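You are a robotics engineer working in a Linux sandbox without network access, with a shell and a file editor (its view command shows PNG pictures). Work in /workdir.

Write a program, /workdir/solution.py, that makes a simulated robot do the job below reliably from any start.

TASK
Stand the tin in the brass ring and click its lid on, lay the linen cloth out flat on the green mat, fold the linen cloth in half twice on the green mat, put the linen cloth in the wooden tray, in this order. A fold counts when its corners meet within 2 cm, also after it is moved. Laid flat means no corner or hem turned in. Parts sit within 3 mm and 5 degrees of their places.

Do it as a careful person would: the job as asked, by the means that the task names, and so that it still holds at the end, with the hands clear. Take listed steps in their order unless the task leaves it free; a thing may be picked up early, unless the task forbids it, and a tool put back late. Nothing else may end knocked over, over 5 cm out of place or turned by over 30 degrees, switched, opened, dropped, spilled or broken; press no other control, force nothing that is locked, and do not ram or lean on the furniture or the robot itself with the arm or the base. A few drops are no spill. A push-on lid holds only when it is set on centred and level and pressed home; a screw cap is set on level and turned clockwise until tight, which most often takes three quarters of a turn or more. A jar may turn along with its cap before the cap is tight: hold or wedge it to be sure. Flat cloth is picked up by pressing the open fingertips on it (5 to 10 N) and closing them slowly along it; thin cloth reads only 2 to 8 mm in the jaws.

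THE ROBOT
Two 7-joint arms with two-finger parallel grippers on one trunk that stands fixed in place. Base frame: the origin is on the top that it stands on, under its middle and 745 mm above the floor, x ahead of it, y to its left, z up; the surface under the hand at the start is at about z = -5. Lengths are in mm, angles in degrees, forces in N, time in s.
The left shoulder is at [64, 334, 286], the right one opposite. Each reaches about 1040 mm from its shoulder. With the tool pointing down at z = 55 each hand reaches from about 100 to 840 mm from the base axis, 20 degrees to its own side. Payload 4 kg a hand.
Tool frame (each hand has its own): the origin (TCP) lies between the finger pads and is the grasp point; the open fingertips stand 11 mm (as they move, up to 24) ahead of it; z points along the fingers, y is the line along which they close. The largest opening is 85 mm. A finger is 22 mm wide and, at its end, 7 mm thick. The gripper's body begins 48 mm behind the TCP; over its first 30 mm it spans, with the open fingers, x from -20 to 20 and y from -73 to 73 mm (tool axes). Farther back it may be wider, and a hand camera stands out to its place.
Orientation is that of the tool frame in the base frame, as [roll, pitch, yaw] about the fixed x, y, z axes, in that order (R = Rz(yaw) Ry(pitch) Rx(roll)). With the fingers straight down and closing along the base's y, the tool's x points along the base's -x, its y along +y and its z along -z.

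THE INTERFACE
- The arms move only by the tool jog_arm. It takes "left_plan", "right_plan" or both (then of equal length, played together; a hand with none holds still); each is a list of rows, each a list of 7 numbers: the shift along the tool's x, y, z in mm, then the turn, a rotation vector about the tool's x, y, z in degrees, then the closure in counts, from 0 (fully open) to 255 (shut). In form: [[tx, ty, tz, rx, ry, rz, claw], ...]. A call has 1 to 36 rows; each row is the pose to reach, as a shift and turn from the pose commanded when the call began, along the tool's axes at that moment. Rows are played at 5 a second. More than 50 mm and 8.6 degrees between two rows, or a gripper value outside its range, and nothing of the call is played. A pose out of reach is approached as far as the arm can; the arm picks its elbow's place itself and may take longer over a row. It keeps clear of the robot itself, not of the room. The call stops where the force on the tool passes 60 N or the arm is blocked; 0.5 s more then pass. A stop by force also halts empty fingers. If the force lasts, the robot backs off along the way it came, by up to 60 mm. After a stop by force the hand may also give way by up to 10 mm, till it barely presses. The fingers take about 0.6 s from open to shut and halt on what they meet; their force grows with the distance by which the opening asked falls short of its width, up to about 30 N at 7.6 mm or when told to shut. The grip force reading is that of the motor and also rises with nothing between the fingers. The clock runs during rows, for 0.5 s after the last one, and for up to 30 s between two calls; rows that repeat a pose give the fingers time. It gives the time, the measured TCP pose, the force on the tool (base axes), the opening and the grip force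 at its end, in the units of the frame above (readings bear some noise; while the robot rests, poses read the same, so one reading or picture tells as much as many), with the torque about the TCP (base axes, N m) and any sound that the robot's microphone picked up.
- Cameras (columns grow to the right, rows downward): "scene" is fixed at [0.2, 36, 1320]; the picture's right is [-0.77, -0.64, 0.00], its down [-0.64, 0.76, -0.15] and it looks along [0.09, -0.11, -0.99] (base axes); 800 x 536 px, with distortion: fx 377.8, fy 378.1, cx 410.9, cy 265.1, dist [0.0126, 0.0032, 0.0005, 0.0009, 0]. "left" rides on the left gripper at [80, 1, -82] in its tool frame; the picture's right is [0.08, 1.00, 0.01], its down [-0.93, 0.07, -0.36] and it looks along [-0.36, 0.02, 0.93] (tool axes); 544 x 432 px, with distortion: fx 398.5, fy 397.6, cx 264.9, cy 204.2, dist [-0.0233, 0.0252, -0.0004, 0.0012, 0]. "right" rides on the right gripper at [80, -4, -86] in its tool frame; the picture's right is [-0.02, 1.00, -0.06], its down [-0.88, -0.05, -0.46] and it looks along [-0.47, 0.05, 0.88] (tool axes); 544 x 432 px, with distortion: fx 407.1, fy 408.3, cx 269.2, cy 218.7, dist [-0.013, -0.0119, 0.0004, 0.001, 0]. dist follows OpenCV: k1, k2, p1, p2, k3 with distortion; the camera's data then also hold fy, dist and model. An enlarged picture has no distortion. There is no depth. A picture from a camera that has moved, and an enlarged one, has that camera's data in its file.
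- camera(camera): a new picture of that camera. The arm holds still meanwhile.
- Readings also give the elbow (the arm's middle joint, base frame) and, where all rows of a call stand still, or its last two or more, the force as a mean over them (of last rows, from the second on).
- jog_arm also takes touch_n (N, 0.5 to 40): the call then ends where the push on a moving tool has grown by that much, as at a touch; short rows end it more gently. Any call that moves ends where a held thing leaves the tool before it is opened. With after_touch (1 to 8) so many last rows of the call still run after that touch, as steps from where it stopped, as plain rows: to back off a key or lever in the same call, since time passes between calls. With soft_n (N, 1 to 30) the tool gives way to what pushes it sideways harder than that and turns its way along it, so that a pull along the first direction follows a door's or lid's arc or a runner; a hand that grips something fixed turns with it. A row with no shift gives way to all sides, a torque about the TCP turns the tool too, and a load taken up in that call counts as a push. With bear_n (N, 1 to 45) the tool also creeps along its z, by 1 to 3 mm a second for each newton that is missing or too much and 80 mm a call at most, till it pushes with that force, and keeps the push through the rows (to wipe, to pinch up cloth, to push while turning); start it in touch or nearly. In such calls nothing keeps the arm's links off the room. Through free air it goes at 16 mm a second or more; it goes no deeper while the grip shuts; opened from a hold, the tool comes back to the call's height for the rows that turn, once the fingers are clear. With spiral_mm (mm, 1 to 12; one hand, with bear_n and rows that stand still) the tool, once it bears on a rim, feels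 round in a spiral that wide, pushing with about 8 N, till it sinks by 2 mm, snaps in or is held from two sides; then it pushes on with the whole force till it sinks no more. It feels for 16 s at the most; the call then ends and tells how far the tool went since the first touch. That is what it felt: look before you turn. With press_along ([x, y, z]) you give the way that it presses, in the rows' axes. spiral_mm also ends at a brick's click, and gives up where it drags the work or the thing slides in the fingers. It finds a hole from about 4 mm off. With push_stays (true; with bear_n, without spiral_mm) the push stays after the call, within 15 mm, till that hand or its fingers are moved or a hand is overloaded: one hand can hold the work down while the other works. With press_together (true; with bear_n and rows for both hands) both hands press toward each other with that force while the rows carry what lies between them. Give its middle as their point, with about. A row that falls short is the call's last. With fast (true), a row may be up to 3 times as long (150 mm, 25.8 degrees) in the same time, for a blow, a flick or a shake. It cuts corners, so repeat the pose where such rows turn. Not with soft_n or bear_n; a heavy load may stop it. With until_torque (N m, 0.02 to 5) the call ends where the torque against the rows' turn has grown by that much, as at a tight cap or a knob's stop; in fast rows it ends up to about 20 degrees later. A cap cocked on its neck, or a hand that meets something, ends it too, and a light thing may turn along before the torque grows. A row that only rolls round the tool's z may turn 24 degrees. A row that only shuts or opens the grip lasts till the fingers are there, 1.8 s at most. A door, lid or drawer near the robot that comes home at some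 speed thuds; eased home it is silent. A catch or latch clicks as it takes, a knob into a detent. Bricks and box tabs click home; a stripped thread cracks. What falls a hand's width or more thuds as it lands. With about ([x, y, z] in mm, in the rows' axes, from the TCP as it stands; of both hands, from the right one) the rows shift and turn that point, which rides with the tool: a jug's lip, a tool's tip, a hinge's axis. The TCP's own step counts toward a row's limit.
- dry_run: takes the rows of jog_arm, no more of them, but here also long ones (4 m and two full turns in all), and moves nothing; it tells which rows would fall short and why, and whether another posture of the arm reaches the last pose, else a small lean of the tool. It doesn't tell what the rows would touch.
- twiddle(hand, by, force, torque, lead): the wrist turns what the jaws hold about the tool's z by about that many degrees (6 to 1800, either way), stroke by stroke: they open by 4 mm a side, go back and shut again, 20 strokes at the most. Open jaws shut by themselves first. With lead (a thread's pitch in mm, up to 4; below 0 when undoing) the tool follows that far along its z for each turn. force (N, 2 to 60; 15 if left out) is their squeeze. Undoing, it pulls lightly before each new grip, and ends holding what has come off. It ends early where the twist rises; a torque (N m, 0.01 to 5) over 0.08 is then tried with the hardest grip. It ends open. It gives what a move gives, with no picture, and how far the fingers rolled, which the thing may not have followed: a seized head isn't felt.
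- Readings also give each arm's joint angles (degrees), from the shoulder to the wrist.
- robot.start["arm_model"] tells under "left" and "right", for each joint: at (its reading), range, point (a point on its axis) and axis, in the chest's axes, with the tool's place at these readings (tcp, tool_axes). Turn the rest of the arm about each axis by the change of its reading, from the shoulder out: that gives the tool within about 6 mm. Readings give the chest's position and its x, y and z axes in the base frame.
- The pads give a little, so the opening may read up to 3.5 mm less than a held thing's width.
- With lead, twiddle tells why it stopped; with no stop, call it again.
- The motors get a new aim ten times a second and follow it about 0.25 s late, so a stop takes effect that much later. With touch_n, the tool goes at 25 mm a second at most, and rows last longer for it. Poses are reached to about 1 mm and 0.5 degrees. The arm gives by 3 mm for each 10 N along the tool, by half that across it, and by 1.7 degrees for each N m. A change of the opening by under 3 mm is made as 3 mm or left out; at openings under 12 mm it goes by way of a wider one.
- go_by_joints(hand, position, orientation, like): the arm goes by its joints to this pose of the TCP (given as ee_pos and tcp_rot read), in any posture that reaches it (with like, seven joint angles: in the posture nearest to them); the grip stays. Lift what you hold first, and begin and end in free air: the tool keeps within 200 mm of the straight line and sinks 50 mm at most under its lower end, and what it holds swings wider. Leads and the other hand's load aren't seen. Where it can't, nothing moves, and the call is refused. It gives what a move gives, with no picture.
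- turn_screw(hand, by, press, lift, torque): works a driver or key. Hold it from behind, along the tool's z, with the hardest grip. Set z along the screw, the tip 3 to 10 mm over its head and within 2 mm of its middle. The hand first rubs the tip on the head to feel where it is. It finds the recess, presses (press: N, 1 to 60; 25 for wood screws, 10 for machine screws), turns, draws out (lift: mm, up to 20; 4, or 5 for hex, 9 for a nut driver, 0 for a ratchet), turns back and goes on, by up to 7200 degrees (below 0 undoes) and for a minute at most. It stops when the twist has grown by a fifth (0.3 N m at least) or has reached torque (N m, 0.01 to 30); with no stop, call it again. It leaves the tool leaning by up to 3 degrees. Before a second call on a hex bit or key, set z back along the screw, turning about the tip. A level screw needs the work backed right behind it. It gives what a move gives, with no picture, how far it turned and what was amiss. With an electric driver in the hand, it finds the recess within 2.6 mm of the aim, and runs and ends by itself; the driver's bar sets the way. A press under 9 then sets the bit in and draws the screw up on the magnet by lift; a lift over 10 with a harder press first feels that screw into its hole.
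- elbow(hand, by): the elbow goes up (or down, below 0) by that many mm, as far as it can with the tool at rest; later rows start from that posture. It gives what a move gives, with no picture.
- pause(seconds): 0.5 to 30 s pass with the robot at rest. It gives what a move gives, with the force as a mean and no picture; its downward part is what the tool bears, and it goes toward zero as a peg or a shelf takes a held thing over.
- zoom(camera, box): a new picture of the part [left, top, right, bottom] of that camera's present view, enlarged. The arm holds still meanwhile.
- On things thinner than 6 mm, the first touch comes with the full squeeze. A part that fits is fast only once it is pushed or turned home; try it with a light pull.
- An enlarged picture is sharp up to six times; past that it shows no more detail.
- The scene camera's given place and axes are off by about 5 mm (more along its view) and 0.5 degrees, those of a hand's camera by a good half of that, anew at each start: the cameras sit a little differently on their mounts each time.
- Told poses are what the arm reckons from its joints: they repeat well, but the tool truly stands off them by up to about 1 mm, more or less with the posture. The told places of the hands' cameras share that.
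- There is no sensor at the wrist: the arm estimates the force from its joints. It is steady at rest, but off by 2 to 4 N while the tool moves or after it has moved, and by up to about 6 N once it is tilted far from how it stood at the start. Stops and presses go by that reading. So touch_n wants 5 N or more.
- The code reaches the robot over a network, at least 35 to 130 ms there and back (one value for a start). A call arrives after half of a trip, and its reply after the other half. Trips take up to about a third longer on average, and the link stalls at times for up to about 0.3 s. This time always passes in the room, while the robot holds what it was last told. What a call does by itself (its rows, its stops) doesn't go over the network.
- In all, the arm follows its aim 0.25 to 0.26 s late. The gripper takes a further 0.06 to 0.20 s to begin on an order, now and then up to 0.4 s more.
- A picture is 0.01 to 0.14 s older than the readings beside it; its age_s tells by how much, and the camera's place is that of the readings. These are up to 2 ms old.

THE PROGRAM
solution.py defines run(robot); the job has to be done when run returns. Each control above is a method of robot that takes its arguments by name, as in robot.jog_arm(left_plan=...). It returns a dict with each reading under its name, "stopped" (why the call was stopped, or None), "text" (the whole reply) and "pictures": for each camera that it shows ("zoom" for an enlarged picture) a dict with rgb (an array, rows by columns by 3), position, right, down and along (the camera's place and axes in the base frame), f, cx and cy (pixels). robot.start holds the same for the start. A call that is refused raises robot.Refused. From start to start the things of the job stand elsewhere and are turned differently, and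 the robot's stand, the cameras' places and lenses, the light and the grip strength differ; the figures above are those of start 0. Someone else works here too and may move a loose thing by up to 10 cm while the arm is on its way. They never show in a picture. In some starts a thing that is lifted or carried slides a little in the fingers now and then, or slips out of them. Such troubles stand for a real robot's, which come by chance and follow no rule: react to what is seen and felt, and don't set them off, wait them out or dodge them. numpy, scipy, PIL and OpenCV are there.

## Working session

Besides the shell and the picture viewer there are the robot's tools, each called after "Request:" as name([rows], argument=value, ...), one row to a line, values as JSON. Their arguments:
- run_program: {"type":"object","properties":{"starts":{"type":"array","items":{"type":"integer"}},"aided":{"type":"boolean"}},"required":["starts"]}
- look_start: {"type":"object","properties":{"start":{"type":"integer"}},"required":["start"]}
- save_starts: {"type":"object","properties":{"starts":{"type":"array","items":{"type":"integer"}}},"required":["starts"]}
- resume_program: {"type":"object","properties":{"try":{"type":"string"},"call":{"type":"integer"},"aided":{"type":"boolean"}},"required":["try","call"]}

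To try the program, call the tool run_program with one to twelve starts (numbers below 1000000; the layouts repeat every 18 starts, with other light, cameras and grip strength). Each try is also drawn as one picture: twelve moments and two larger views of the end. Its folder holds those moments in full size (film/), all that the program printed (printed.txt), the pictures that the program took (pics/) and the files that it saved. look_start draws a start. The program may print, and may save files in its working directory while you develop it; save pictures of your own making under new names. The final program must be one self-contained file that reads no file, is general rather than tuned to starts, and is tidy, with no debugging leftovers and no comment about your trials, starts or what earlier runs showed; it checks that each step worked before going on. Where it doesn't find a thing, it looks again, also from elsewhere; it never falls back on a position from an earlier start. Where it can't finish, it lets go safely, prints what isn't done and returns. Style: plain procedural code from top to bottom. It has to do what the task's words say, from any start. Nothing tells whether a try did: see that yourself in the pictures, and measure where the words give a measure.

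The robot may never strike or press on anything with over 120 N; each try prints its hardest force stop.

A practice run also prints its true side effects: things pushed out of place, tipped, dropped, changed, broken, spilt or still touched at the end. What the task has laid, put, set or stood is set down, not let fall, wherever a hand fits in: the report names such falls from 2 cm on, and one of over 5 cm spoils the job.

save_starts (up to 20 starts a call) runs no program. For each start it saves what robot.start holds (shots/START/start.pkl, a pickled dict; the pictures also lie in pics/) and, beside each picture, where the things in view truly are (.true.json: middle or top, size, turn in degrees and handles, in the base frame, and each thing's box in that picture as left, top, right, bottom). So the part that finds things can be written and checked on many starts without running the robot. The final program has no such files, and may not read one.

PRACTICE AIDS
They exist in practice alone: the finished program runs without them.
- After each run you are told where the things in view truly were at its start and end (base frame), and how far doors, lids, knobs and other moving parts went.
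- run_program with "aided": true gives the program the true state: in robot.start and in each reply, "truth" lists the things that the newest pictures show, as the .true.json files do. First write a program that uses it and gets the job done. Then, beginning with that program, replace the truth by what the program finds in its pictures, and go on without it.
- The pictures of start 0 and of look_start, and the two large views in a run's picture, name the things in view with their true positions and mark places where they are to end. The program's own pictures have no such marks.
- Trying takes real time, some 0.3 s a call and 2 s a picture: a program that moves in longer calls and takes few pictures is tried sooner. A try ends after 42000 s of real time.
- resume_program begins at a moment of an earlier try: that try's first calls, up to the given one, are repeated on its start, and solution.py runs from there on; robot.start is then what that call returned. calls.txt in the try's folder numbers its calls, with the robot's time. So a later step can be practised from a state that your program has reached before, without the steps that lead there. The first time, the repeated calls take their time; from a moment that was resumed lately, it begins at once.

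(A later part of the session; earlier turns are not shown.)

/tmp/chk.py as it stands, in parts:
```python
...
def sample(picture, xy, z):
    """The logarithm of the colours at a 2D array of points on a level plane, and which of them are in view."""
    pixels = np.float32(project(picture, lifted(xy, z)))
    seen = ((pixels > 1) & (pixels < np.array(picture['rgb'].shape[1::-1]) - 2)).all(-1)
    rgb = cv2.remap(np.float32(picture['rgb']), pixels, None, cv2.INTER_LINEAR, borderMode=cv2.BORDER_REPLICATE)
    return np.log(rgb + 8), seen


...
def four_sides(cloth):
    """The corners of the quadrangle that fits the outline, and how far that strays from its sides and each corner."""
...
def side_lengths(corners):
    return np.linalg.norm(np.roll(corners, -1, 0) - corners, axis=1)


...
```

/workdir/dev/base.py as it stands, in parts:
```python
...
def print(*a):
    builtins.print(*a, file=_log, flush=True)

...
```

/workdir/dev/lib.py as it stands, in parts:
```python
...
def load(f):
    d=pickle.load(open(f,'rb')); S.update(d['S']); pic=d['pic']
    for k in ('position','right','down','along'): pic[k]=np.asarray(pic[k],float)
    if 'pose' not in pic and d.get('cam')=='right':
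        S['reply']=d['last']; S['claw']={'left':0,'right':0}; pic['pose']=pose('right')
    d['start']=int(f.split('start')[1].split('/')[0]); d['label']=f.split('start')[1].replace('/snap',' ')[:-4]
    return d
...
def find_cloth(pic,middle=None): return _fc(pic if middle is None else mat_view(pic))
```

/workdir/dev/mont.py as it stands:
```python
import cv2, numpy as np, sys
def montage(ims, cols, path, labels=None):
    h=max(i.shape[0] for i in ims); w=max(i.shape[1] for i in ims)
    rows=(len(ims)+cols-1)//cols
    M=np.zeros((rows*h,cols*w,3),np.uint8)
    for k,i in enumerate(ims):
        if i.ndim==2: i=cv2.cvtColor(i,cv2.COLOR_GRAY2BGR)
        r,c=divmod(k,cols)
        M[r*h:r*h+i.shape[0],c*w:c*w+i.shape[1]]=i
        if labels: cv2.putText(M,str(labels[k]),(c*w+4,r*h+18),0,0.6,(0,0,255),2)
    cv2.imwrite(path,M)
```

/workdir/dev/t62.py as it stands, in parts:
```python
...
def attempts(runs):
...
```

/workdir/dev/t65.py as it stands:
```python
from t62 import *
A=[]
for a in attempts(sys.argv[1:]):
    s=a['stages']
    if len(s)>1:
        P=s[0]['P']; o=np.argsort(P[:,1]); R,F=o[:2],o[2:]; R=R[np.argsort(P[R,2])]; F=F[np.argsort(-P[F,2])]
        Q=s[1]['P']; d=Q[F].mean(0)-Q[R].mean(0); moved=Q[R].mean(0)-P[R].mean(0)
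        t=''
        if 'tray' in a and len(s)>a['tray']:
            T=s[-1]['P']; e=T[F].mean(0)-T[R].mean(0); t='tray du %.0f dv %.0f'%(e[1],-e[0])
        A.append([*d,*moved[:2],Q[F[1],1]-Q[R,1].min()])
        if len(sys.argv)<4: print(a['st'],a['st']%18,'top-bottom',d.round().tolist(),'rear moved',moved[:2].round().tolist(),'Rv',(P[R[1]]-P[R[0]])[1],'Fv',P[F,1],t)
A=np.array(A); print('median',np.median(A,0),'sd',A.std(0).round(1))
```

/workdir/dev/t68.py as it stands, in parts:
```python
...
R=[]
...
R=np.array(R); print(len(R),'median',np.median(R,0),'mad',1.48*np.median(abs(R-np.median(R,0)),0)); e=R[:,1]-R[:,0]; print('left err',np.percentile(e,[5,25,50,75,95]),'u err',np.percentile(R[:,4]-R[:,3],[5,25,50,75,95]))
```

```bash
cd /workdir; for s in 268 260 266; do echo == $s; awk '/^FOLD1/{f=1} /^MISHAP/{f=0;print} f' runs/104_start$s/log.txt | grep '^CLOTH\|^NOTE\|^FOLD\|^overh\|^tilts\|^TRAY\|^MISHAP\|^taken\|^over ' | cut -c1-175 | sed 's/, / /g'; done | head -150
```

```text
== 268
FOLD1
CLOTH 0.5 top 11 [[62 28 1] [71 -309 1] [68 -314 0] [60 24 0]]
NOTE excess [-3.0 1.0] wavy 4 blunt 4 gap 5
overhangs {'left': np.float64(19.8) 'right': np.float64(15.9)} [20.5 12.5] [19.1 19.4]
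tilts {'left': 66 'right': 26} {'left': np.float64(14.0) 'right': np.float64(0.0)}
CLOTH 0.5 top 11 [[63 27 8] [71 -309 1] [68 -314 0] [60 22 6]]
CLOTH 0.5 top 11 [[63 27 8] [71 -309 1] [68 -314 0] [60 22 6]]
taken l t 754.2 rt 1646 call 283 [494.6 -24.4 2.9 133.7 -43.2 -51.6 255.0] F [1.1 0.8 3.3] w 2.0 30.7 J [11 81 -3 55 -52 90 58]
taken r t 754.2 rt 1646 call 283 [544.5 -153.8 19.6 124.5 -21.6 -14.7 255.0] F [0.0 0.2 2.2] w 2.3 31.1 J [24 65 2 57 3 84 -79]
CLOTH 0.49 top 23 [[62 28 9] [72 -309 1] [68 -313 0] [59 23 7]]
CLOTH 0.49 top 23 [[62 28 9] [72 -309 1] [68 -313 0] [59 23 7]]
NOTE slid 6.5
CLOTH 0.26 top 39 [[69 -286 36] [70 -312 1] [67 -316 0] [67 -286 33]]
NOTE slid -1.5
CLOTH 0.26 top 39 [[69 -286 36] [70 -312 1] [67 -316 0] [67 -286 33]]
over l t 764.3 rt 1729 call 289 [223.4 -204.6 31.0 123.2 8.0 -12.4 255.0] F [2.6 1.7 6.7] w 2.0 30.5 J [88 46 20 99 -24 24 2]
over r t 764.3 rt 1729 call 289 [315.3 -297.8 25.2 123.2 -4.6 -3.1 255.0] F [1.3 0.8 5.2] w 2.0 31.2 J [11 32 2 137 4 16 -70]
CLOTH 0.26 top 30 [[67 -290 27] [69 -316 2] [66 -318 0] [64 -290 27]]
CLOTH 0.26 top 30 [[67 -290 28] [69 -316 2] [66 -318 0] [64 -290 27]]
FOLD2 {'left': 0 'right': 6}
CLOTH 0.26 top 22 [[65 -322 1] [69 -316 1] [66 -318 0] [62 -312 3]]
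NOTE excess [3.0 -4.0 -2.0 4.0] wavy 2 blunt 4 gap 11
NOTE stripes [33.2 60.8 91.4] [4.0 1.0 0.0]
NOTE stands -0.12 gap 11
CLOTH 0.26 top 22 [[65 -322 1] [69 -316 1] [66 -318 0] [62 -312 3]]
CLOTH 0.25 top 22 [[119 23 -6] [111 25 -11] [115 18 -14] [109 20 -2]]
NOTE excess [-1.0 2.0] wavy 2 blunt 3 gap 14
overhangs {'left': np.float64(22.1) 'right': np.float64(21.3)} [16.5 23.0] [26.1 19.6]
tilts {'left': 66 'right': 26} {'right': np.float64(0.0) 'left': np.float64(52.0)}
CLOTH 0.25 top 22 [[118 24 11] [109 26 10] [115 22 5] [108 21 12]]
CLOTH 0.25 top 22 [[118 24 11] [110 27 10] [115 22 5] [108 21 12]]
taken l t 844.8 rt 1924 call 318 [455.6 26.7 2.4 160.3 -1.2 -76.0 255.0] F [1.8 2.2 2.7] w 3.2 30.6 J [-1 76 -2 106 -89 74 110]
taken r t 844.8 rt 1924 call 318 [520.9 -109.5 18.0 124.6 -21.3 -14.3 255.0] F [-0.3 0.5 1.6] w 9.3 30.4 J [28 64 2 58 1 82 -82]
CLOTH 0.24 top 23 [[115 27 9] [108 28 9] [114 22 6] [106 24 8]]
CLOTH 0.24 top 23 [[115 27 9] [108 28 9] [114 22 6] [106 24 8]]
CLOTH 0.08 top 202 [[24 -51 201] [17 -50 202] [22 -53 195] [15 -53 198]]
CLOTH 0.23 top 52 [[-356 -71 48] [-362 -71 48] [-357 -73 41] [-365 -73 45]]
TRAY
CLOTH 0.26 top 27 [[-352 -50 7] [-360 -46 6] [-357 -52 6] [-369 -49 9]]
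NOTE excess [-6.0 -2.0 -3.0 0.0] wavy 3 blunt 4 gap 17
NOTE stripes [38.9 67.6 97.9] [0.0 0.0 0.0]
MISHAP the top layer of the cloth falls short
FOLD1
CLOTH 0.51 top 6 [[70 -308 3] [63 27 0] [58 21 -1] [69 -315 0]]
NOTE excess [-1.0 1.0] wavy 3 blunt 5 gap 8
overhangs {'left': np.float64(20.4) 'right': np.float64(16.6)} [21.5 15.5] [19.3 17.7]
tilts {'left': 66 'right': 26} {'left': np.float64(14.0) 'right': np.float64(0.0)}
CLOTH 0.51 top 8 [[70 -308 3] [63 26 7] [58 21 5] [69 -315 0]]
CLOTH 0.51 top 8 [[70 -308 3] [63 26 7] [58 21 5] [69 -315 0]]
taken l t 1201.8 rt 3246 call 458 [496.0 -26.0 3.3 134.0 -43.3 -51.6 255.0] F [1.0 0.7 2.7] w 2.0 30.5 J [11 82 -2 55 -53 90 57]
taken r t 1201.8 rt 3246 call 458 [546.9 -153.5 18.7 124.7 -21.2 -14.9 255.0] F [-0.5 0.4 0.8] w 2.0 30.9 J [24 65 2 57 4 84 -79]
CLOTH 0.49 top 21 [[71 -307 3] [62 26 9] [57 21 6] [69 -315 0]]
CLOTH 0.49 top 21 [[71 -307 3] [62 26 9] [57 21 6] [69 -315 0]]
NOTE slid 7.0
CLOTH 0.26 top 37 [[69 -312 3] [74 -287 34] [70 -287 29] [67 -318 0]]
NOTE slid -2.5
CLOTH 0.26 top 37 [[69 -312 3] [74 -287 34] [69 -286 29] [67 -318 0]]
over l t 1212.0 rt 3340 call 464 [222.4 -204.9 26.2 123.2 8.1 -11.8 255.0] F [2.7 -0.7 -0.1] w 2.0 31.0 J [88 47 20 99 -23 24 1]
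over r t 1212.0 rt 3340 call 464 [313.2 -302.4 23.4 123.2 -4.8 -3.1 255.0] F [-1.3 0.8 1.1] w 2.0 30.7 J [11 32 2 137 4 16 -69]
CLOTH 0.25 top 27 [[71 -322 8] [71 -291 24] [66 -291 19] [70 -329 0]]
CLOTH 0.25 top 27 [[71 -322 9] [71 -291 23] [66 -291 18] [69 -330 0]]
FOLD2 {'left': 0 'right': 6}
CLOTH 0.26 top 11 [[70 -325 4] [64 -334 2] [65 -312 5] [68 -331 0]]
NOTE excess [-3.0 -4.0 -3.0 2.0] wavy 4 blunt 5 gap 22
NOTE stripes [32.5 57.7 84.5] [10.0 6.0 4.0]
NOTE stands -0.33 gap 22
CLOTH 0.26 top 11 [[70 -325 4] [64 -334 2] [65 -312 5] [68 -331 0]]
CLOTH 0.25 top 11 [[116 22 -8] [124 21 0] [103 21 3] [122 19 -12]]
NOTE excess [-2.0 -5.0] wavy 1 blunt 3 gap 24
overhangs {'left': np.float64(21.7) 'right': np.float64(19.9)} [19.0 19.5] [24.4 20.3]
tilts {'left': 66 'right': 26} {'right': np.float64(0.0) 'left': np.float64(53.0)}
CLOTH 0.25 top 16 [[116 20 14] [124 18 16] [103 18 16] [120 22 5]]
CLOTH 0.25 top 16 [[116 20 14] [124 18 16] [103 18 16] [120 22 5]]
taken l t 1292.6 rt 3508 call 493 [455.5 27.9 2.8 161.0 0.2 -76.7 255.0] F [2.5 2.3 3.7] w 2.9 31.3 J [-2 76 -2 106 -90 75 112]
taken r t 1292.6 rt 3508 call 493 [515.9 -104.8 21.6 124.9 -21.2 -14.9 255.0] F [-1.1 0.4 5.3] w 4.3 30.5 J [29 64 2 59 1 83 -83]
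CLOTH 0.24 top 27 [[115 23 7] [124 22 8] [103 22 8] [119 22 6]]
CLOTH 0.24 top 27 [[115 23 7] [124 22 8] [103 22 8] [119 22 6]]
CLOTH 0.06 top 201 [[25 -53 201] [33 -56 197] [11 -55 197] [29 -54 197]]
CLOTH 0.22 top 45 [[-357 -66 39] [-349 -69 36] [-370 -68 36] [-353 -67 36]]
TRAY
CLOTH 0.26 top 18 [[-358 -44 8] [-350 -50 7] [-370 -52 11] [-353 -46 6]]
NOTE excess [-4.0 -4.0 -3.0 -5.0] wavy 3 blunt 2 gap 21
NOTE stripes [31.5 58.2 85.5] [10.0 6.0 3.0]
NOTE stands -0.91 gap 21
CLOTH 0.26 top 18 [[-358 -44 8] [-350 -50 7] [-370 -52 11] [-353 -46 6]]
== 260
MISHAP a move with the cloth was stopped
FOLD1
CLOTH 0.49 top 14 [[53 24 -6] [66 -301 0] [70 -296 2] [61 31 2]]
NOTE excess [-4.0 4.0] wavy 4 blunt 3 gap 13
overhangs {'left': np.float64(23.1) 'right': np.float64(20.6)} [23.5 23.5] [22.7 17.7]
tilts {'left': 66 'right': 26} {'left': np.float64(14.0) 'right': np.float64(0.0)}
CLOTH 0.49 top 12 [[53 25 6] [66 -301 0] [70 -296 2] [61 30 10]]
CLOTH 0.49 top 12 [[53 25 6] [66 -301 0] [70 -296 2] [61 30 10]]
taken l t 1034.5 rt 2376 call 381 [469.3 -33.9 6.9 132.2 -44.4 -49.8 255.0] F [-3.4 -1.5 0.4] w 2.4 19.5 J [13 79 -3 61 -52 87 60]
taken r t 1034.5 rt 2376 call 381 [518.5 -161.7 23.1 123.5 -21.7 -14.4 255.0] F [2.0 -0.3 0.1] w 3.1 2.8 J [23 61 1 65 4 79 -81]
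CLOTH 0.49 top 30 [[51 27 6] [62 -292 0] [65 -286 2] [60 32 10]]
CLOTH 0.49 top 30 [[51 27 6] [62 -292 0] [65 -286 2] [60 32 10]]
NOTE slid -7.0
CLOTH 0.23 top 48 [[59 -271 36] [62 -293 0] [65 -290 4] [67 -271 42]]
NOTE slid -9.5
CLOTH 0.23 top 48 [[59 -271 36] [62 -293 0] [65 -290 4] [67 -271 42]]
over l t 1044.5 rt 2451 call 387 [211.6 -194.7 31.4 121.6 7.6 -12.1 255.0] F [-1.9 0.0 1.1] w 2.1 19.3 J [88 45 19 101 -22 23 2]
over r t 1044.5 rt 2451 call 387 [291.7 -293.6 28.5 121.8 -10.3 -6.4 255.0] F [0.2 -0.7 4.0] w 3.1 3.0 J [16 33 3 135 5 24 -76]
CLOTH 0.24 top 34 [[59 -266 26] [62 -294 0] [65 -290 2] [67 -267 30]]
CLOTH 0.24 top 34 [[59 -266 24] [62 -294 0] [65 -290 2] [67 -267 30]]
FOLD2 {'left': 0 'right': 12}
CLOTH 0.26 top 24 [[66 -285 12] [62 -293 0] [65 -290 4] [69 -304 4]]
NOTE excess [7.0 2.0 -0.0 6.0] wavy 9 blunt 7 gap 20
MISHAP the folded cloth's corners do not meet
MISHAP the cloth was pulled out of a hand
FOLD1
CLOTH 0.48 top 30 [[69 -299 0] [58 32 -8] [59 24 2] [67 -296 8]]
NOTE excess [-7.0 -9.0] wavy 9 blunt 1 gap 13
overhangs {'left': np.float64(23.6) 'right': np.float64(18.6)} [23.0 20.0] [24.2 17.2]
tilts {'left': 66 'right': 26} {'left': np.float64(14.0) 'right': np.float64(0.0)}
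CLOTH 0.49 top 22 [[69 -299 0] [58 32 10] [60 24 10] [67 -296 8]]
CLOTH 0.49 top 22 [[69 -299 0] [59 32 10] [60 24 10] [67 -296 8]]
taken l t 1773.7 rt 4561 call 660 [470.4 -37.9 9.4 132.3 -44.2 -50.6 255.0] F [-3.6 -0.6 2.5] w 2.4 19.7 J [13 79 -2 61 -53 88 60]
taken r t 1773.7 rt 4561 call 660 [513.6 -154.5 26.9 123.4 -21.9 -14.0 255.0] F [2.6 0.1 7.3] w 2.8 19.5 J [24 61 1 66 3 79 -81]
CLOTH 0.48 top 28 [[69 -299 0] [58 32 12] [59 24 8] [67 -296 8]]
CLOTH 0.48 top 28 [[69 -299 0] [58 32 12] [59 24 8] [67 -296 8]]
NOTE slid 6.0
CLOTH 0.25 top 44 [[68 -302 0] [74 -268 44] [75 -269 32] [63 -301 10]]
NOTE slid 1.0
CLOTH 0.25 top 44 [[68 -302 0] [74 -268 44] [75 -269 32] [63 -301 10]]
over l t 1783.7 rt 4623 call 666 [202.5 -195.8 35.0 120.9 7.1 -12.3 255.0] F [-0.8 0.8 6.6] w 2.4 20.3 J [89 44 19 102 -23 24 2]
over r t 1783.7 rt 4623 call 666 [279.9 -292.1 28.7 120.5 -10.2 -6.2 255.0] F [-0.9 -0.8 4.3] w 2.4 19.2 J [17 32 4 137 4 22 -77]
CLOTH 0.24 top 36 [[66 -303 0] [73 -274 36] [74 -273 26] [61 -302 12]]
CLOTH 0.24 top 36 [[66 -303 0] [72 -273 36] [74 -273 26] [61 -302 12]]
FOLD2 {'left': 0 'right': 12}
CLOTH 0.25 top 26 [[66 -302 0] [72 -300 16] [73 -295 12] [61 -302 8]]
NOTE excess [-2.0 0.0 2.0 8.0] wavy 3 blunt 3 gap 17
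MISHAP the folded cloth's corners do not meet
MISHAP the fingers got no cloth
== 266
FOLD1
CLOTH 0.49 top 17 [[70 -295 4] [60 -306 4] [60 26 -5] [60 34 -2]]
NOTE excess [0.0 0.0] wavy 10 blunt 8 gap 15
overhangs {'left': np.float64(23.7) 'right': np.float64(22.5)} [34.0 28.0] [19.7 18.5]
tilts {'left': 66 'right': 26} {'left': np.float64(14.0) 'right': np.float64(0.0)}
CLOTH 0.49 top 17 [[71 -295 3] [60 -306 4] [60 26 5] [61 33 9]]
CLOTH 0.49 top 17 [[71 -295 3] [60 -306 4] [60 26 5] [61 33 9]]
taken l t 615.5 rt 1188 call 235 [471.3 -1.4 7.6 138.1 -39.4 -54.2 255.0] F [2.6 -0.9 8.6] w 2.5 30.7 J [9 76 -2 69 -54 84 64]
taken r t 615.5 rt 1188 call 235 [534.6 -120.5 23.0 128.9 -20.2 -15.8 255.0] F [-0.4 -1.2 1.8] w 2.0 31.2 J [27 65 2 57 4 84 -78]
CLOTH 0.48 top 20 [[71 -294 4] [61 -306 4] [61 25 8] [61 33 12]]
CLOTH 0.48 top 20 [[71 -294 4] [61 -306 4] [61 25 8] [61 33 12]]
NOTE slid 4.0
CLOTH 0.25 top 41 [[71 -299 5] [60 -310 5] [72 -275 34] [72 -276 40]]
```

```bash
cd /workdir/dev; cat > t76.py <<'E'
import glob,re,numpy as np,sys
for r in sys.argv[1:]:
  for f in sorted(glob.glob(f'/workdir/runs/{r}_start*/log.txt')):
    st=int(f.split('start')[1].split('/')[0]); L=open(f).read().split('\n'); want=None; cur={}; n=0
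    for l in L:
        if l.startswith('FOLD1'): cur={'slid':[]}; want='f1'; n+=1
        if l.startswith('taken r') and 'f2' not in cur: want='taken'
        if l.startswith('overhangs') and 'oh' not in cur: cur['oh']=[round(float(x)) for x in re.findall(r'float64\((.*?)\)',l)]
        if l.startswith('NOTE slid'): cur['slid'].append(round(float(l.split()[2]))); want='look'
        if l.startswith('over r'): want='over'
        if l.startswith('FOLD2'): want='f2'
        if l.startswith('CLOTH') and want:
            cur[want]=np.array(eval(l[l.index('[['):]))
            if want=='f2' and 'over' in cur:
                P=cur['f1']; o=np.argsort(P[:,1]); R,F=o[:2],o[2:]; R=R[np.argsort(P[R,2])]; F=F[np.argsort(-P[F,2])]; r0=P[R,1].min()
                g=lambda k,I:(cur[k][I][:,1]-r0).round().astype(int).tolist()
                Q=cur['f2']; print(f"{st} #{n} oh {cur['oh']} Fv {cur['taken'][F,1].tolist()} slid {cur['slid']} rear: f1 {g('f1',R)} tk {g('taken',R)} lk {g('look',R)} ov {g('over',R)} end {g('f2',R)} | top: ov {g('over',F)} z{cur['over'][F,2].tolist()} end {g('f2',F)} z{Q[F,2].tolist()} G{np.linalg.norm(Q[:,None]-Q,axis=-1).max():.0f}".replace(', ',' '))
            want=None
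E
python3 t76.py 104; python3 t65.py 100 101 099 098 | tail -1; ls /workdir/runs | cut -c1-3 | uniq -c | tail -16 | tr '\n' ' '
```

```text
1002 #1 oh [19 18] Fv [32 32] slid [0 -1] rear: f1 [0 5] tk [0 5] lk [-5 -2] ov [-5 -2] end [-5 -5] | top: ov [22 22] z[28 30] end [-8 3] z[10 10] G15
1003 #2 oh [19 18] Fv [34 24] slid [5 -2] rear: f1 [0 6] tk [0 6] lk [-9 -4] ov [-13 -7] end [-15 -10] | top: ov [20 20] z[33 23] end [-15 2] z[1 16] G26
253 #1 oh [20 16] Fv [31 26] slid [-8 -3] rear: f1 [0 3] tk [3 5] lk [3 3] ov [0 -1] end [0 -1] | top: ov [26 27] z[28 24] end [-15 1] z[6 7] G17
253 #2 oh [18 19] Fv [26 27] slid [-6 -4] rear: f1 [0 6] tk [4 12] lk [3 12] ov [6 15] end [6 15] | top: ov [27 27] z[21 24] end [6 10] z[8 8] G18
257 #1 oh [22 20] Fv [33 30] slid [6 -6] rear: f1 [1 0] tk [3 4] lk [-5 -7] ov [-8 -9] end [-8 -9] | top: ov [23 23] z[33 32] end [-11 -2] z[13 15] G18
260 #1 oh [23 21] Fv [32 27] slid [-7 -10] rear: f1 [0 5] tk [9 15] lk [8 11] ov [7 11] end [8 11] | top: ov [34 35] z[30 26] end [-3 16] z[4 12] G21
260 #2 oh [24 19] Fv [24 32] slid [6 1] rear: f1 [0 3] tk [0 3] lk [-3 -2] ov [-4 -3] end [-3 -3] | top: ov [26 25] z[26 36] end [4 -1] z[12 16] G17
262 #1 oh [21 16] Fv [31 43] slid [-2 -2] rear: f1 [0 0] tk [6 3] lk [5 -3] ov [2 -10] end [1 -10] | top: ov [20 19] z[25 40] end [-16 -20] z[16 14] G27
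263 #1 oh [19 16] Fv [32 31] slid [-2 -8] rear: f1 [0 3] tk [2 5] lk [-2 0] ov [2 5] end [1 2] | top: ov [23 23] z[26 26] end [-1 4] z[9 9] G11
264 #1 oh [18 14] Fv [23 28] slid [-2 0] rear: f1 [9 0] tk [10 2] lk [6 0] ov [7 1] end [7 0] | top: ov [24 25] z[18 25] end [5 2] z[7 12] G12
265 #1 oh [20 18] Fv [31 31] slid [4 2] rear: f1 [6 0] tk [7 0] lk [3 -3] ov [3 -4] end [4 -2] | top: ov [20 21] z[28 32] end [-5 -5] z[6 12] G14
266 #1 oh [24 22] Fv [33 25] slid [4 1] rear: f1 [0 11] tk [0 12] lk [-4 7] ov [-6 4] end [-6 5] | top: ov [28 28] z[31 24] end [-5 11] z[5 7] G22
266 #2 oh [29 24] Fv [34 34] slid [-1 -2] rear: f1 [0 6] tk [3 9] lk [2 8] ov [3 10] end [-10 -11] | top: ov [37 38] z[30 34] end [-13 -9] z[8 14] G13
266 #3 oh [21 16] Fv [31 35] slid [-10 -11] rear: f1 [0 1] tk [8 10] lk [9 9] ov [7 13] end [8 13] | top: ov [27 26] z[31 33] end [-8 -12] z[7 9] G26
268 #1 oh [20 16] Fv [28 23] slid [6 -2] rear: f1 [0 5] tk [1 5] lk [-2 2] ov [-4 -2] end [-4 -2] | top: ov [24 24] z[27 27] end [-8 2] z[1 3] G11
268 #2 oh [20 17] Fv [26 21] slid [7 -2] rear: f1 [0 7] tk [0 8] lk [-3 3] ov [-14 -7] end [-16 -10] | top: ov [24 24] z[24 19] end [-19 3] z[2 5] G22
271 #1 oh [25 17] Fv [32 33] slid [-1 1] rear: f1 [0 6] tk [1 7] lk [1 4] ov [1 3] end [1 3] | top: ov [30 29] z[30 34] end [-1 0] z[6 8] G9
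median [ 1.   1.   5.   0.5 -1.   7. ] sd [ 5.9  5.8  3.5  3.6 11.3  8.4]
      1 089      12 090       1 091       1 092       1 093       1 094       1 095       1 096       1 097       1 098       1 099      12 100      12 101      12 102       1 103      12 104 
```

```bash
cd /workdir/dev; ls /workdir/runs | cut -c1-3 | uniq -c | awk '$1>3' | tail -26 | tr '\n' ' '; echo; cat lib.py; grep -l top_layer_short *.py; for r in 079 087 090 100 101; do python3 t62.py $r | grep GT | awk '{print $1,$(NF)}' | tr '\n' ' '; echo; done; du -sh /workdir/runs; df -h /workdir | tail -1; nproc
```

```text
      4 004      12 005      12 006      12 020      10 023      12 026      12 045      12 049      12 052      12 053      12 055      12 063      12 078      12 079      12 087      12 090      12 100      12 101      12 102      12 104 
import os,glob,json,sys
os.environ['OFFLINE']='1'
sys.path.insert(0,'/workdir/dev')
from mont import montage
for _f in sorted(glob.glob('/workdir/src/*.py')): exec(compile(open(_f).read(),_f,'exec'))
def things(st):
    return sum([json.load(open(f'/workdir/shots/{st%18}/pics/000_{c}.true.json'))['things'] for c in('scene','left','right')],[])+[dict(name='green mat',top=[240,153,-4],size=[960,680],yaw=102)]
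def thing(st,name,key='centre'): return [t for t in things(st) if t['name']==name and key in t][0]
def load(f):
    d=pickle.load(open(f,'rb')); S.update(d['S']); pic=d['pic']
    for k in ('position','right','down','along'): pic[k]=np.asarray(pic[k],float)
    if 'pose' not in pic and d.get('cam')=='right':
        S['reply']=d['last']; S['claw']={'left':0,'right':0}; pic['pose']=pose('right')
    d['start']=int(f.split('start')[1].split('/')[0]); d['label']=f.split('start')[1].replace('/snap',' ')[:-4]
    return d
def snaps(pat,tags=None):
    for f in sorted(glob.glob(f'/workdir/runs/{pat}/snap*.pkl')):
        d=load(f)
        if tags is None or d['tag'] in tags.split(','): yield d
def bgr(view): return np.uint8(np.clip(np.exp(view['colour'])-8,0,255))[...,::-1].copy()
_fc=find_cloth
def find_cloth(pic,middle=None): return _fc(pic if middle is None else mat_view(pic))
e30.py
solution_102.py
t45.py
t46.py
t55.py
t59.py
t70.py
180 meet 180 GT=9 182 GT=22 183 GT=53 186 GT=20 188 GT=16 192 meet 195 GT=10 197 GT=13 
198 GT=19 199 GT=14 200 GT=12 201 GT=9 204 meet 205 GT=7 206 GT=31 207 GT=18 208 GT=16 209 GT=22 
202 meet 202 GT=11 210 GT=13 212 GT=8 213 GT=18 214 GT=9 216 GT=14 217 GT=28 218 meet 221 GT=7 
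222 GT=13 223 GT=7 225 GT=15 227 GT=11 228 GT=22 229 GT=15 230 GT=14 232 GT=13 233 GT=10 
234 GT=8 235 GT=12 236 GT=16 237 GT=19 238 GT=15 242 GT=6 243 GT=5 246 short 246 meet 249 GT=14 250 GT=14 
15G	/workdir/runs
/dev/vda        252G   17G   66G  20% /
2
```

```bash
cd /workdir/dev; cat t70.py; cat t59.py | head -40; cat mont.py; sed -n 1,140p ../src/b_vision.py
```

```text
from lib import *
from t62 import attempts
os.environ['QUIET']='1'
out=[]
for a in attempts(['063','078','079','087','090','100','101']):
    s=a['stages']
    for k,kind in ((1,'f2'),(a.get('tray',99),'tray')):
        if len(s)<=k: continue
        x=s[k]; d=load(f"/workdir/runs/{a['run']}_start{a['st']}/snap{x['snap']:02d}.pkl")
        cloth=find_cloth(d['pic'],0) if kind=='f2' else find_cloth_in_bay(d['pic'])
        if cloth is None: continue
        c,w,b=four_sides(cloth); j=np.argmax(c@(S['u']+(S['v'] if kind=='tray' else -S['v']))); c=np.roll(c,-j,0); b=np.roll(b,-j)
        ex=side_lengths(c)-S['side']/2; P=x['P']; g2=np.linalg.norm((P[:,None]-P)[...,:2],axis=-1).max(); g3=np.linalg.norm(P[:,None]-P,axis=-1).max()
        e=cloth['edge']; near=e[np.linalg.norm(e-c[0],axis=1)<45]; sides=np.array([unit(c[i]-c[0]) for i in (1,3)]); ab=(near-c[0])@np.linalg.inv(sides)
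        notch=ab.min(1).max()
        so=stripe_order(cloth,grown(cloth['mask'],-10))/S.get('stripe order',.85) if kind=='f2' else 1
        gt=s[-1]['G'] if 'tray' in a and len(s)>a['tray'] else -1
        out.append(dict(kind=kind,st=a['st'],ex=ex,w=w,b=b,short=top_layer_short(cloth,c),notch=notch,g2=g2,g3=g3,gt=gt,so=so,skew=skew_of(c)))
pickle.dump(out,open('f2.pkl','wb'))
import os; os.environ['QUIET']='1'
import lib
from lib import *
ims=[]
_se=lib.stripe_end
keep=[]
def se(stripes,row):
    r=_se(stripes,row); keep.append((stripes,r)); return r
lib.stripe_end=se
for a in sys.argv[1:]:
    r,n=a.split(':'); f=sorted(glob.glob(f'/workdir/runs/{r}/snap{int(n):02d}.pkl'))[0]
    d=load(f); tray=d['tag']=='bay'
    cloth=find_cloth_in_bay(d['pic']) if tray else lib._fc(mat_view(d['pic']))
    c=four_sides(cloth)[0]; c=np.roll(c,-np.argmax(c@(S['u']+(1 if tray else -1)*S['v'])),0)
    keep.clear(); t=top_layer_short(cloth,c)
    sides, ticks = np.array([unit(c[k] - c[0]) for k in (1, 3)]), np.arange(-10,115,125/375)
    col,_=sample(d['pic'], c[0] + np.stack(np.meshgrid(ticks, ticks), -1) @ sides, cloth['z'])
    A=np.uint8(np.clip(np.exp(col)-8,0,255))[:375,:375,::-1].copy()
    s=keep[0][0]; B=cv2.cvtColor(cv2.resize(np.uint8(np.clip(s/np.percentile(s[15:,15:],99),0,1)*255),None,fx=3,fy=3),cv2.COLOR_GRAY2BGR)
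    for _,(row,cn) in keep: cv2.circle(B,(int(cn*3),int(row*3)),5,(0,0,255),1)
    cv2.putText(A,a+' %.0f'%t,(3,14),0,.5,(0,0,255),1); ims+=[A,B]
montage(ims,4,'/workdir/out/m1.png')
import cv2, numpy as np, sys
def montage(ims, cols, path, labels=None):
    h=max(i.shape[0] for i in ims); w=max(i.shape[1] for i in ims)
    rows=(len(ims)+cols-1)//cols
    M=np.zeros((rows*h,cols*w,3),np.uint8)
    for k,i in enumerate(ims):
        if i.ndim==2: i=cv2.cvtColor(i,cv2.COLOR_GRAY2BGR)
        r,c=divmod(k,cols)
        M[r*h:r*h+i.shape[0],c*w:c*w+i.shape[1]]=i
        if labels: cv2.putText(M,str(labels[k]),(c*w+4,r*h+18),0,0.6,(0,0,255),2)
    cv2.imwrite(path,M)
# ---------------------------------------------------------------- pictures

def reframed(picture, origin, axes):
    """The picture with its camera's place and axes carried out of the frame given."""
    turned = {key: axes @ picture[key] for key in ('right', 'down', 'along')}
    return dict(picture, position=origin + axes @ picture['position'], **turned)


def with_mount_error(shot, error):
    """A hand camera's picture, with the camera shifted and turned on its bracket."""
    axes = tool_axes(shot['pose'])
    turn = Rotation.from_rotvec(axes @ error[3:], degrees=True).as_matrix()
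    return reframed(shot, shot['position'] + axes @ error[:3] - turn @ shot['position'], turn)


def snap(hand='right'):
    """A new picture from a hand's camera."""
    reply = call('camera', camera=hand)
    shot = with_mount_error(dict(reply['pictures'][hand], pose=pose(hand)), S['mount error'] * (hand == 'right'))
    log_shot(shot, reply)
    return shot


def view_pose(xy, height, yaw, lean):
    """A pose of the right hand whose camera looks at xy from above, with about this lean, or None."""
    mount = S['mount']
    ray = unit(mount['along'] - .12 * mount['down'])
    q = np.array([0, 0, 0, yaw, 0, 0, 0.])
    aim = tool_axes(q) @ ray
    upright = -unit(aim[:2]) * np.degrees(np.arccos(-aim[2]))
    for slant in (0, 4, -4, 8, -8, 12, -12, 16, -16, 20, -20, 25, -25, 30):
        q[4:6] = upright + lean + unit(xy - FOOT['right']) * slant
        aim = tool_axes(q) @ ray
        q[:3] = lifted(xy, S['z0']) + aim * height / aim[2] - tool_axes(q) @ mount['position']
        if in_reach('right', q):
            return q
    return None


def look_at(xy, height, turn=0, lean=(0, 0)):
    """Take the right hand's camera over xy, its picture's top toward the mat's front, and take a picture."""
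    for extra in (0, -20, 20, -45, 45, -90):
        q = view_pose(xy, height, heading(-S['v']) % 360 + turn + extra, lean)
        if q is not None:
            if length((pose('right') - q)[:6]) > 3 or S['claw']['right']:
                jump('right', q)
            return snap()
    raise GiveUp('the camera cannot be taken to where it has to look')


def project(picture, points):
    d = np.asarray(points, float) - picture['position']
    depth = np.maximum(d @ picture['along'], 1)
    x, y = d @ picture['right'] / depth, d @ picture['down'] / depth
    if picture.get('dist') is not None:
        k1, k2, p1, p2, k3 = picture['dist']
        r = np.minimum(x * x + y * y, 3)
        scale = 1 + k1 * r + k2 * r * r + k3 * r ** 3
        x, y = x * scale + 2 * p1 * x * y + p2 * (r + 2 * x * x), y * scale + p1 * (r + 2 * y * y) + 2 * p2 * x * y
    return np.stack([picture['cx'] + picture['f'] * x, picture['cy'] + picture.get('fy', picture['f']) * y], -1)


def sample(picture, xy, z):
    """The logarithm of the colours at a 2D array of points on a level plane, and which of them are in view."""
    pixels = np.float32(project(picture, lifted(xy, z)))
    seen = ((pixels > 1) & (pixels < np.array(picture['rgb'].shape[1::-1]) - 2)).all(-1)
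    rgb = cv2.remap(np.float32(picture['rgb']), pixels, None, cv2.INTER_LINEAR, borderMode=cv2.BORDER_REPLICATE)
    return np.log(rgb + 8), seen


def shadow(picture, points, z):
    """Where points appear on the level plane z."""
    eye, points = np.asarray(picture['position']), np.asarray(points, float)
    return (eye + (points - eye) * ((eye[2] - z) / np.maximum(eye[2] - points[..., 2], 20))[..., None])[..., :2]


def covered(view, points):
    """The cells of a plan view inside the convex hull of these points."""
    places = np.clip((np.asarray(points) - view['grid'][0, 0]) / view['step'], -9000, 9000)
    mask = np.zeros(view['seen'].shape, np.uint8)
    return cv2.fillConvexPoly(mask, cv2.convexHull(np.int32(np.round(places))), 1) > 0


def cells(view, points):
    ij = np.int32(np.round((np.asarray(points) - view['grid'][0, 0]) / view['step']))
    ij = np.clip(ij, 0, len(view['grid']) - 1)
    return ij[..., 1], ij[..., 0]


def plan_view(picture, middle, half, z, step=1):
    """The picture redrawn as seen from straight above, with its own hand's fingers counted as not seen."""
    ticks = np.arange(-half, half + 1, step, dtype=float)
    grid = np.stack(np.meshgrid(ticks, ticks), -1) + middle
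    colour, seen = sample(picture, grid, z)
    view = dict(picture=picture, grid=grid, step=step, z=z, colour=blur(colour, .8), seen=seen)
    if 'pose' in picture:
        q = picture['pose']
        for side in (-1, 1):
            finger = np.array([[x, side * y, d] for x in (-15, 15) for y in (39, 66) for d in (-50, 14)])
            view['seen'] &= ~covered(view, shadow(picture, q[:3] + finger @ tool_axes(q).T, z))
    return view


def blur(image, sigma):
    return cv2.GaussianBlur(np.float32(image), (0, 0), sigma)


def grown(mask, by):
    """The mask widened by so many cells, or narrowed if that is below zero."""
    if by < 0:
        return ~grown(~mask, -by)
    return cv2.distanceTransform(np.uint8(~mask), cv2.DIST_L2, 5) <= by


def largest(mask):
    count, labels, stats, _ = cv2.connectedComponentsWithStats(np.uint8(mask))
    return labels == 1 + np.argmax(stats[1:, cv2.CC_STAT_AREA]) if count > 1 else mask


def outline(view, mask):
    """The outline of a mask, anticlockwise, with a point at every step."""
    points = max(cv2.findContours(np.uint8(mask), cv2.RETR_EXTERNAL, cv2.CHAIN_APPROX_NONE)[0], key=len)[:, 0]
    if cv2.contourArea(points, True) < 0:
        points = points[::-1]
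    points = ndimage.gaussian_filter1d(np.float64(points), 1.2, axis=0, mode='wrap')
    points = np.vstack([points, points[:1]])
    run = np.r_[0, np.cumsum(np.linalg.norm(np.diff(points, axis=0), axis=1))]
    even = np.stack([np.interp(np.arange(run[-1]), run, points[:, k]) for k in (0, 1)], -1)
    return view['grid'][0, 0] + even * view['step']


def fit_rectangle(points, angles, slack):
    """The rectangle whose sides run through most outline points: (middle, angle, size, share of points on it)."""
    middle, best = (points.min(0) + points.max(0)) / 2, None
    for angle in angles:
        sides, share = [], 0
        for normal in way(angle + np.array([0, 180, 90, 270])):
            reach = (points - middle) @ normal
            votes = ndimage.gaussian_filter1d(np.float64(np.bincount(np.int32(reach[reach > 10] + .5))), slack,
                                              mode='constant')
```

```bash
cd /workdir/dev; cat > t77.py <<'E'
import os; os.environ['QUIET']='1'
from lib import *
from t62 import attempts
ims=[];labs=[]
for a in attempts(['087','090','100','101','104']):
    if a['flat'][0]<.99: continue
    d=load(f"/workdir/runs/{a['run']}_start{a['st']}/snap{a['snap']:02d}.pkl")
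    cloth=find_cloth(d['pic'],0); c=four_sides(cloth)[0]
    P=np.array([t for t in d['last']['truth'] if t['name']=='linen cloth'][0]['own_corners'])[:,:2]
    c=np.array([c[np.argmin(np.linalg.norm(c-p,axis=1))] for p in P])
    t=np.linspace(-.04,1.04,365); X,Y=np.meshgrid(t,t)
    g=((1-X)*(1-Y))[...,None]*c[0]+(X*(1-Y))[...,None]*c[1]+(X*Y)[...,None]*c[2]+((1-X)*Y)[...,None]*c[3]
    col,_=sample(d['pic'],g,cloth['z']); ims.append(np.uint8(np.clip(np.exp(col)-8,0,255))[...,::-1].copy()); labs.append('%d %.0f'%(a['st'],side_lengths(P).mean()))
print(len(ims)); montage(ims[:8],4,'/workdir/out/m1.png',labs)
E
python3 t77.py
```

```text
24
```

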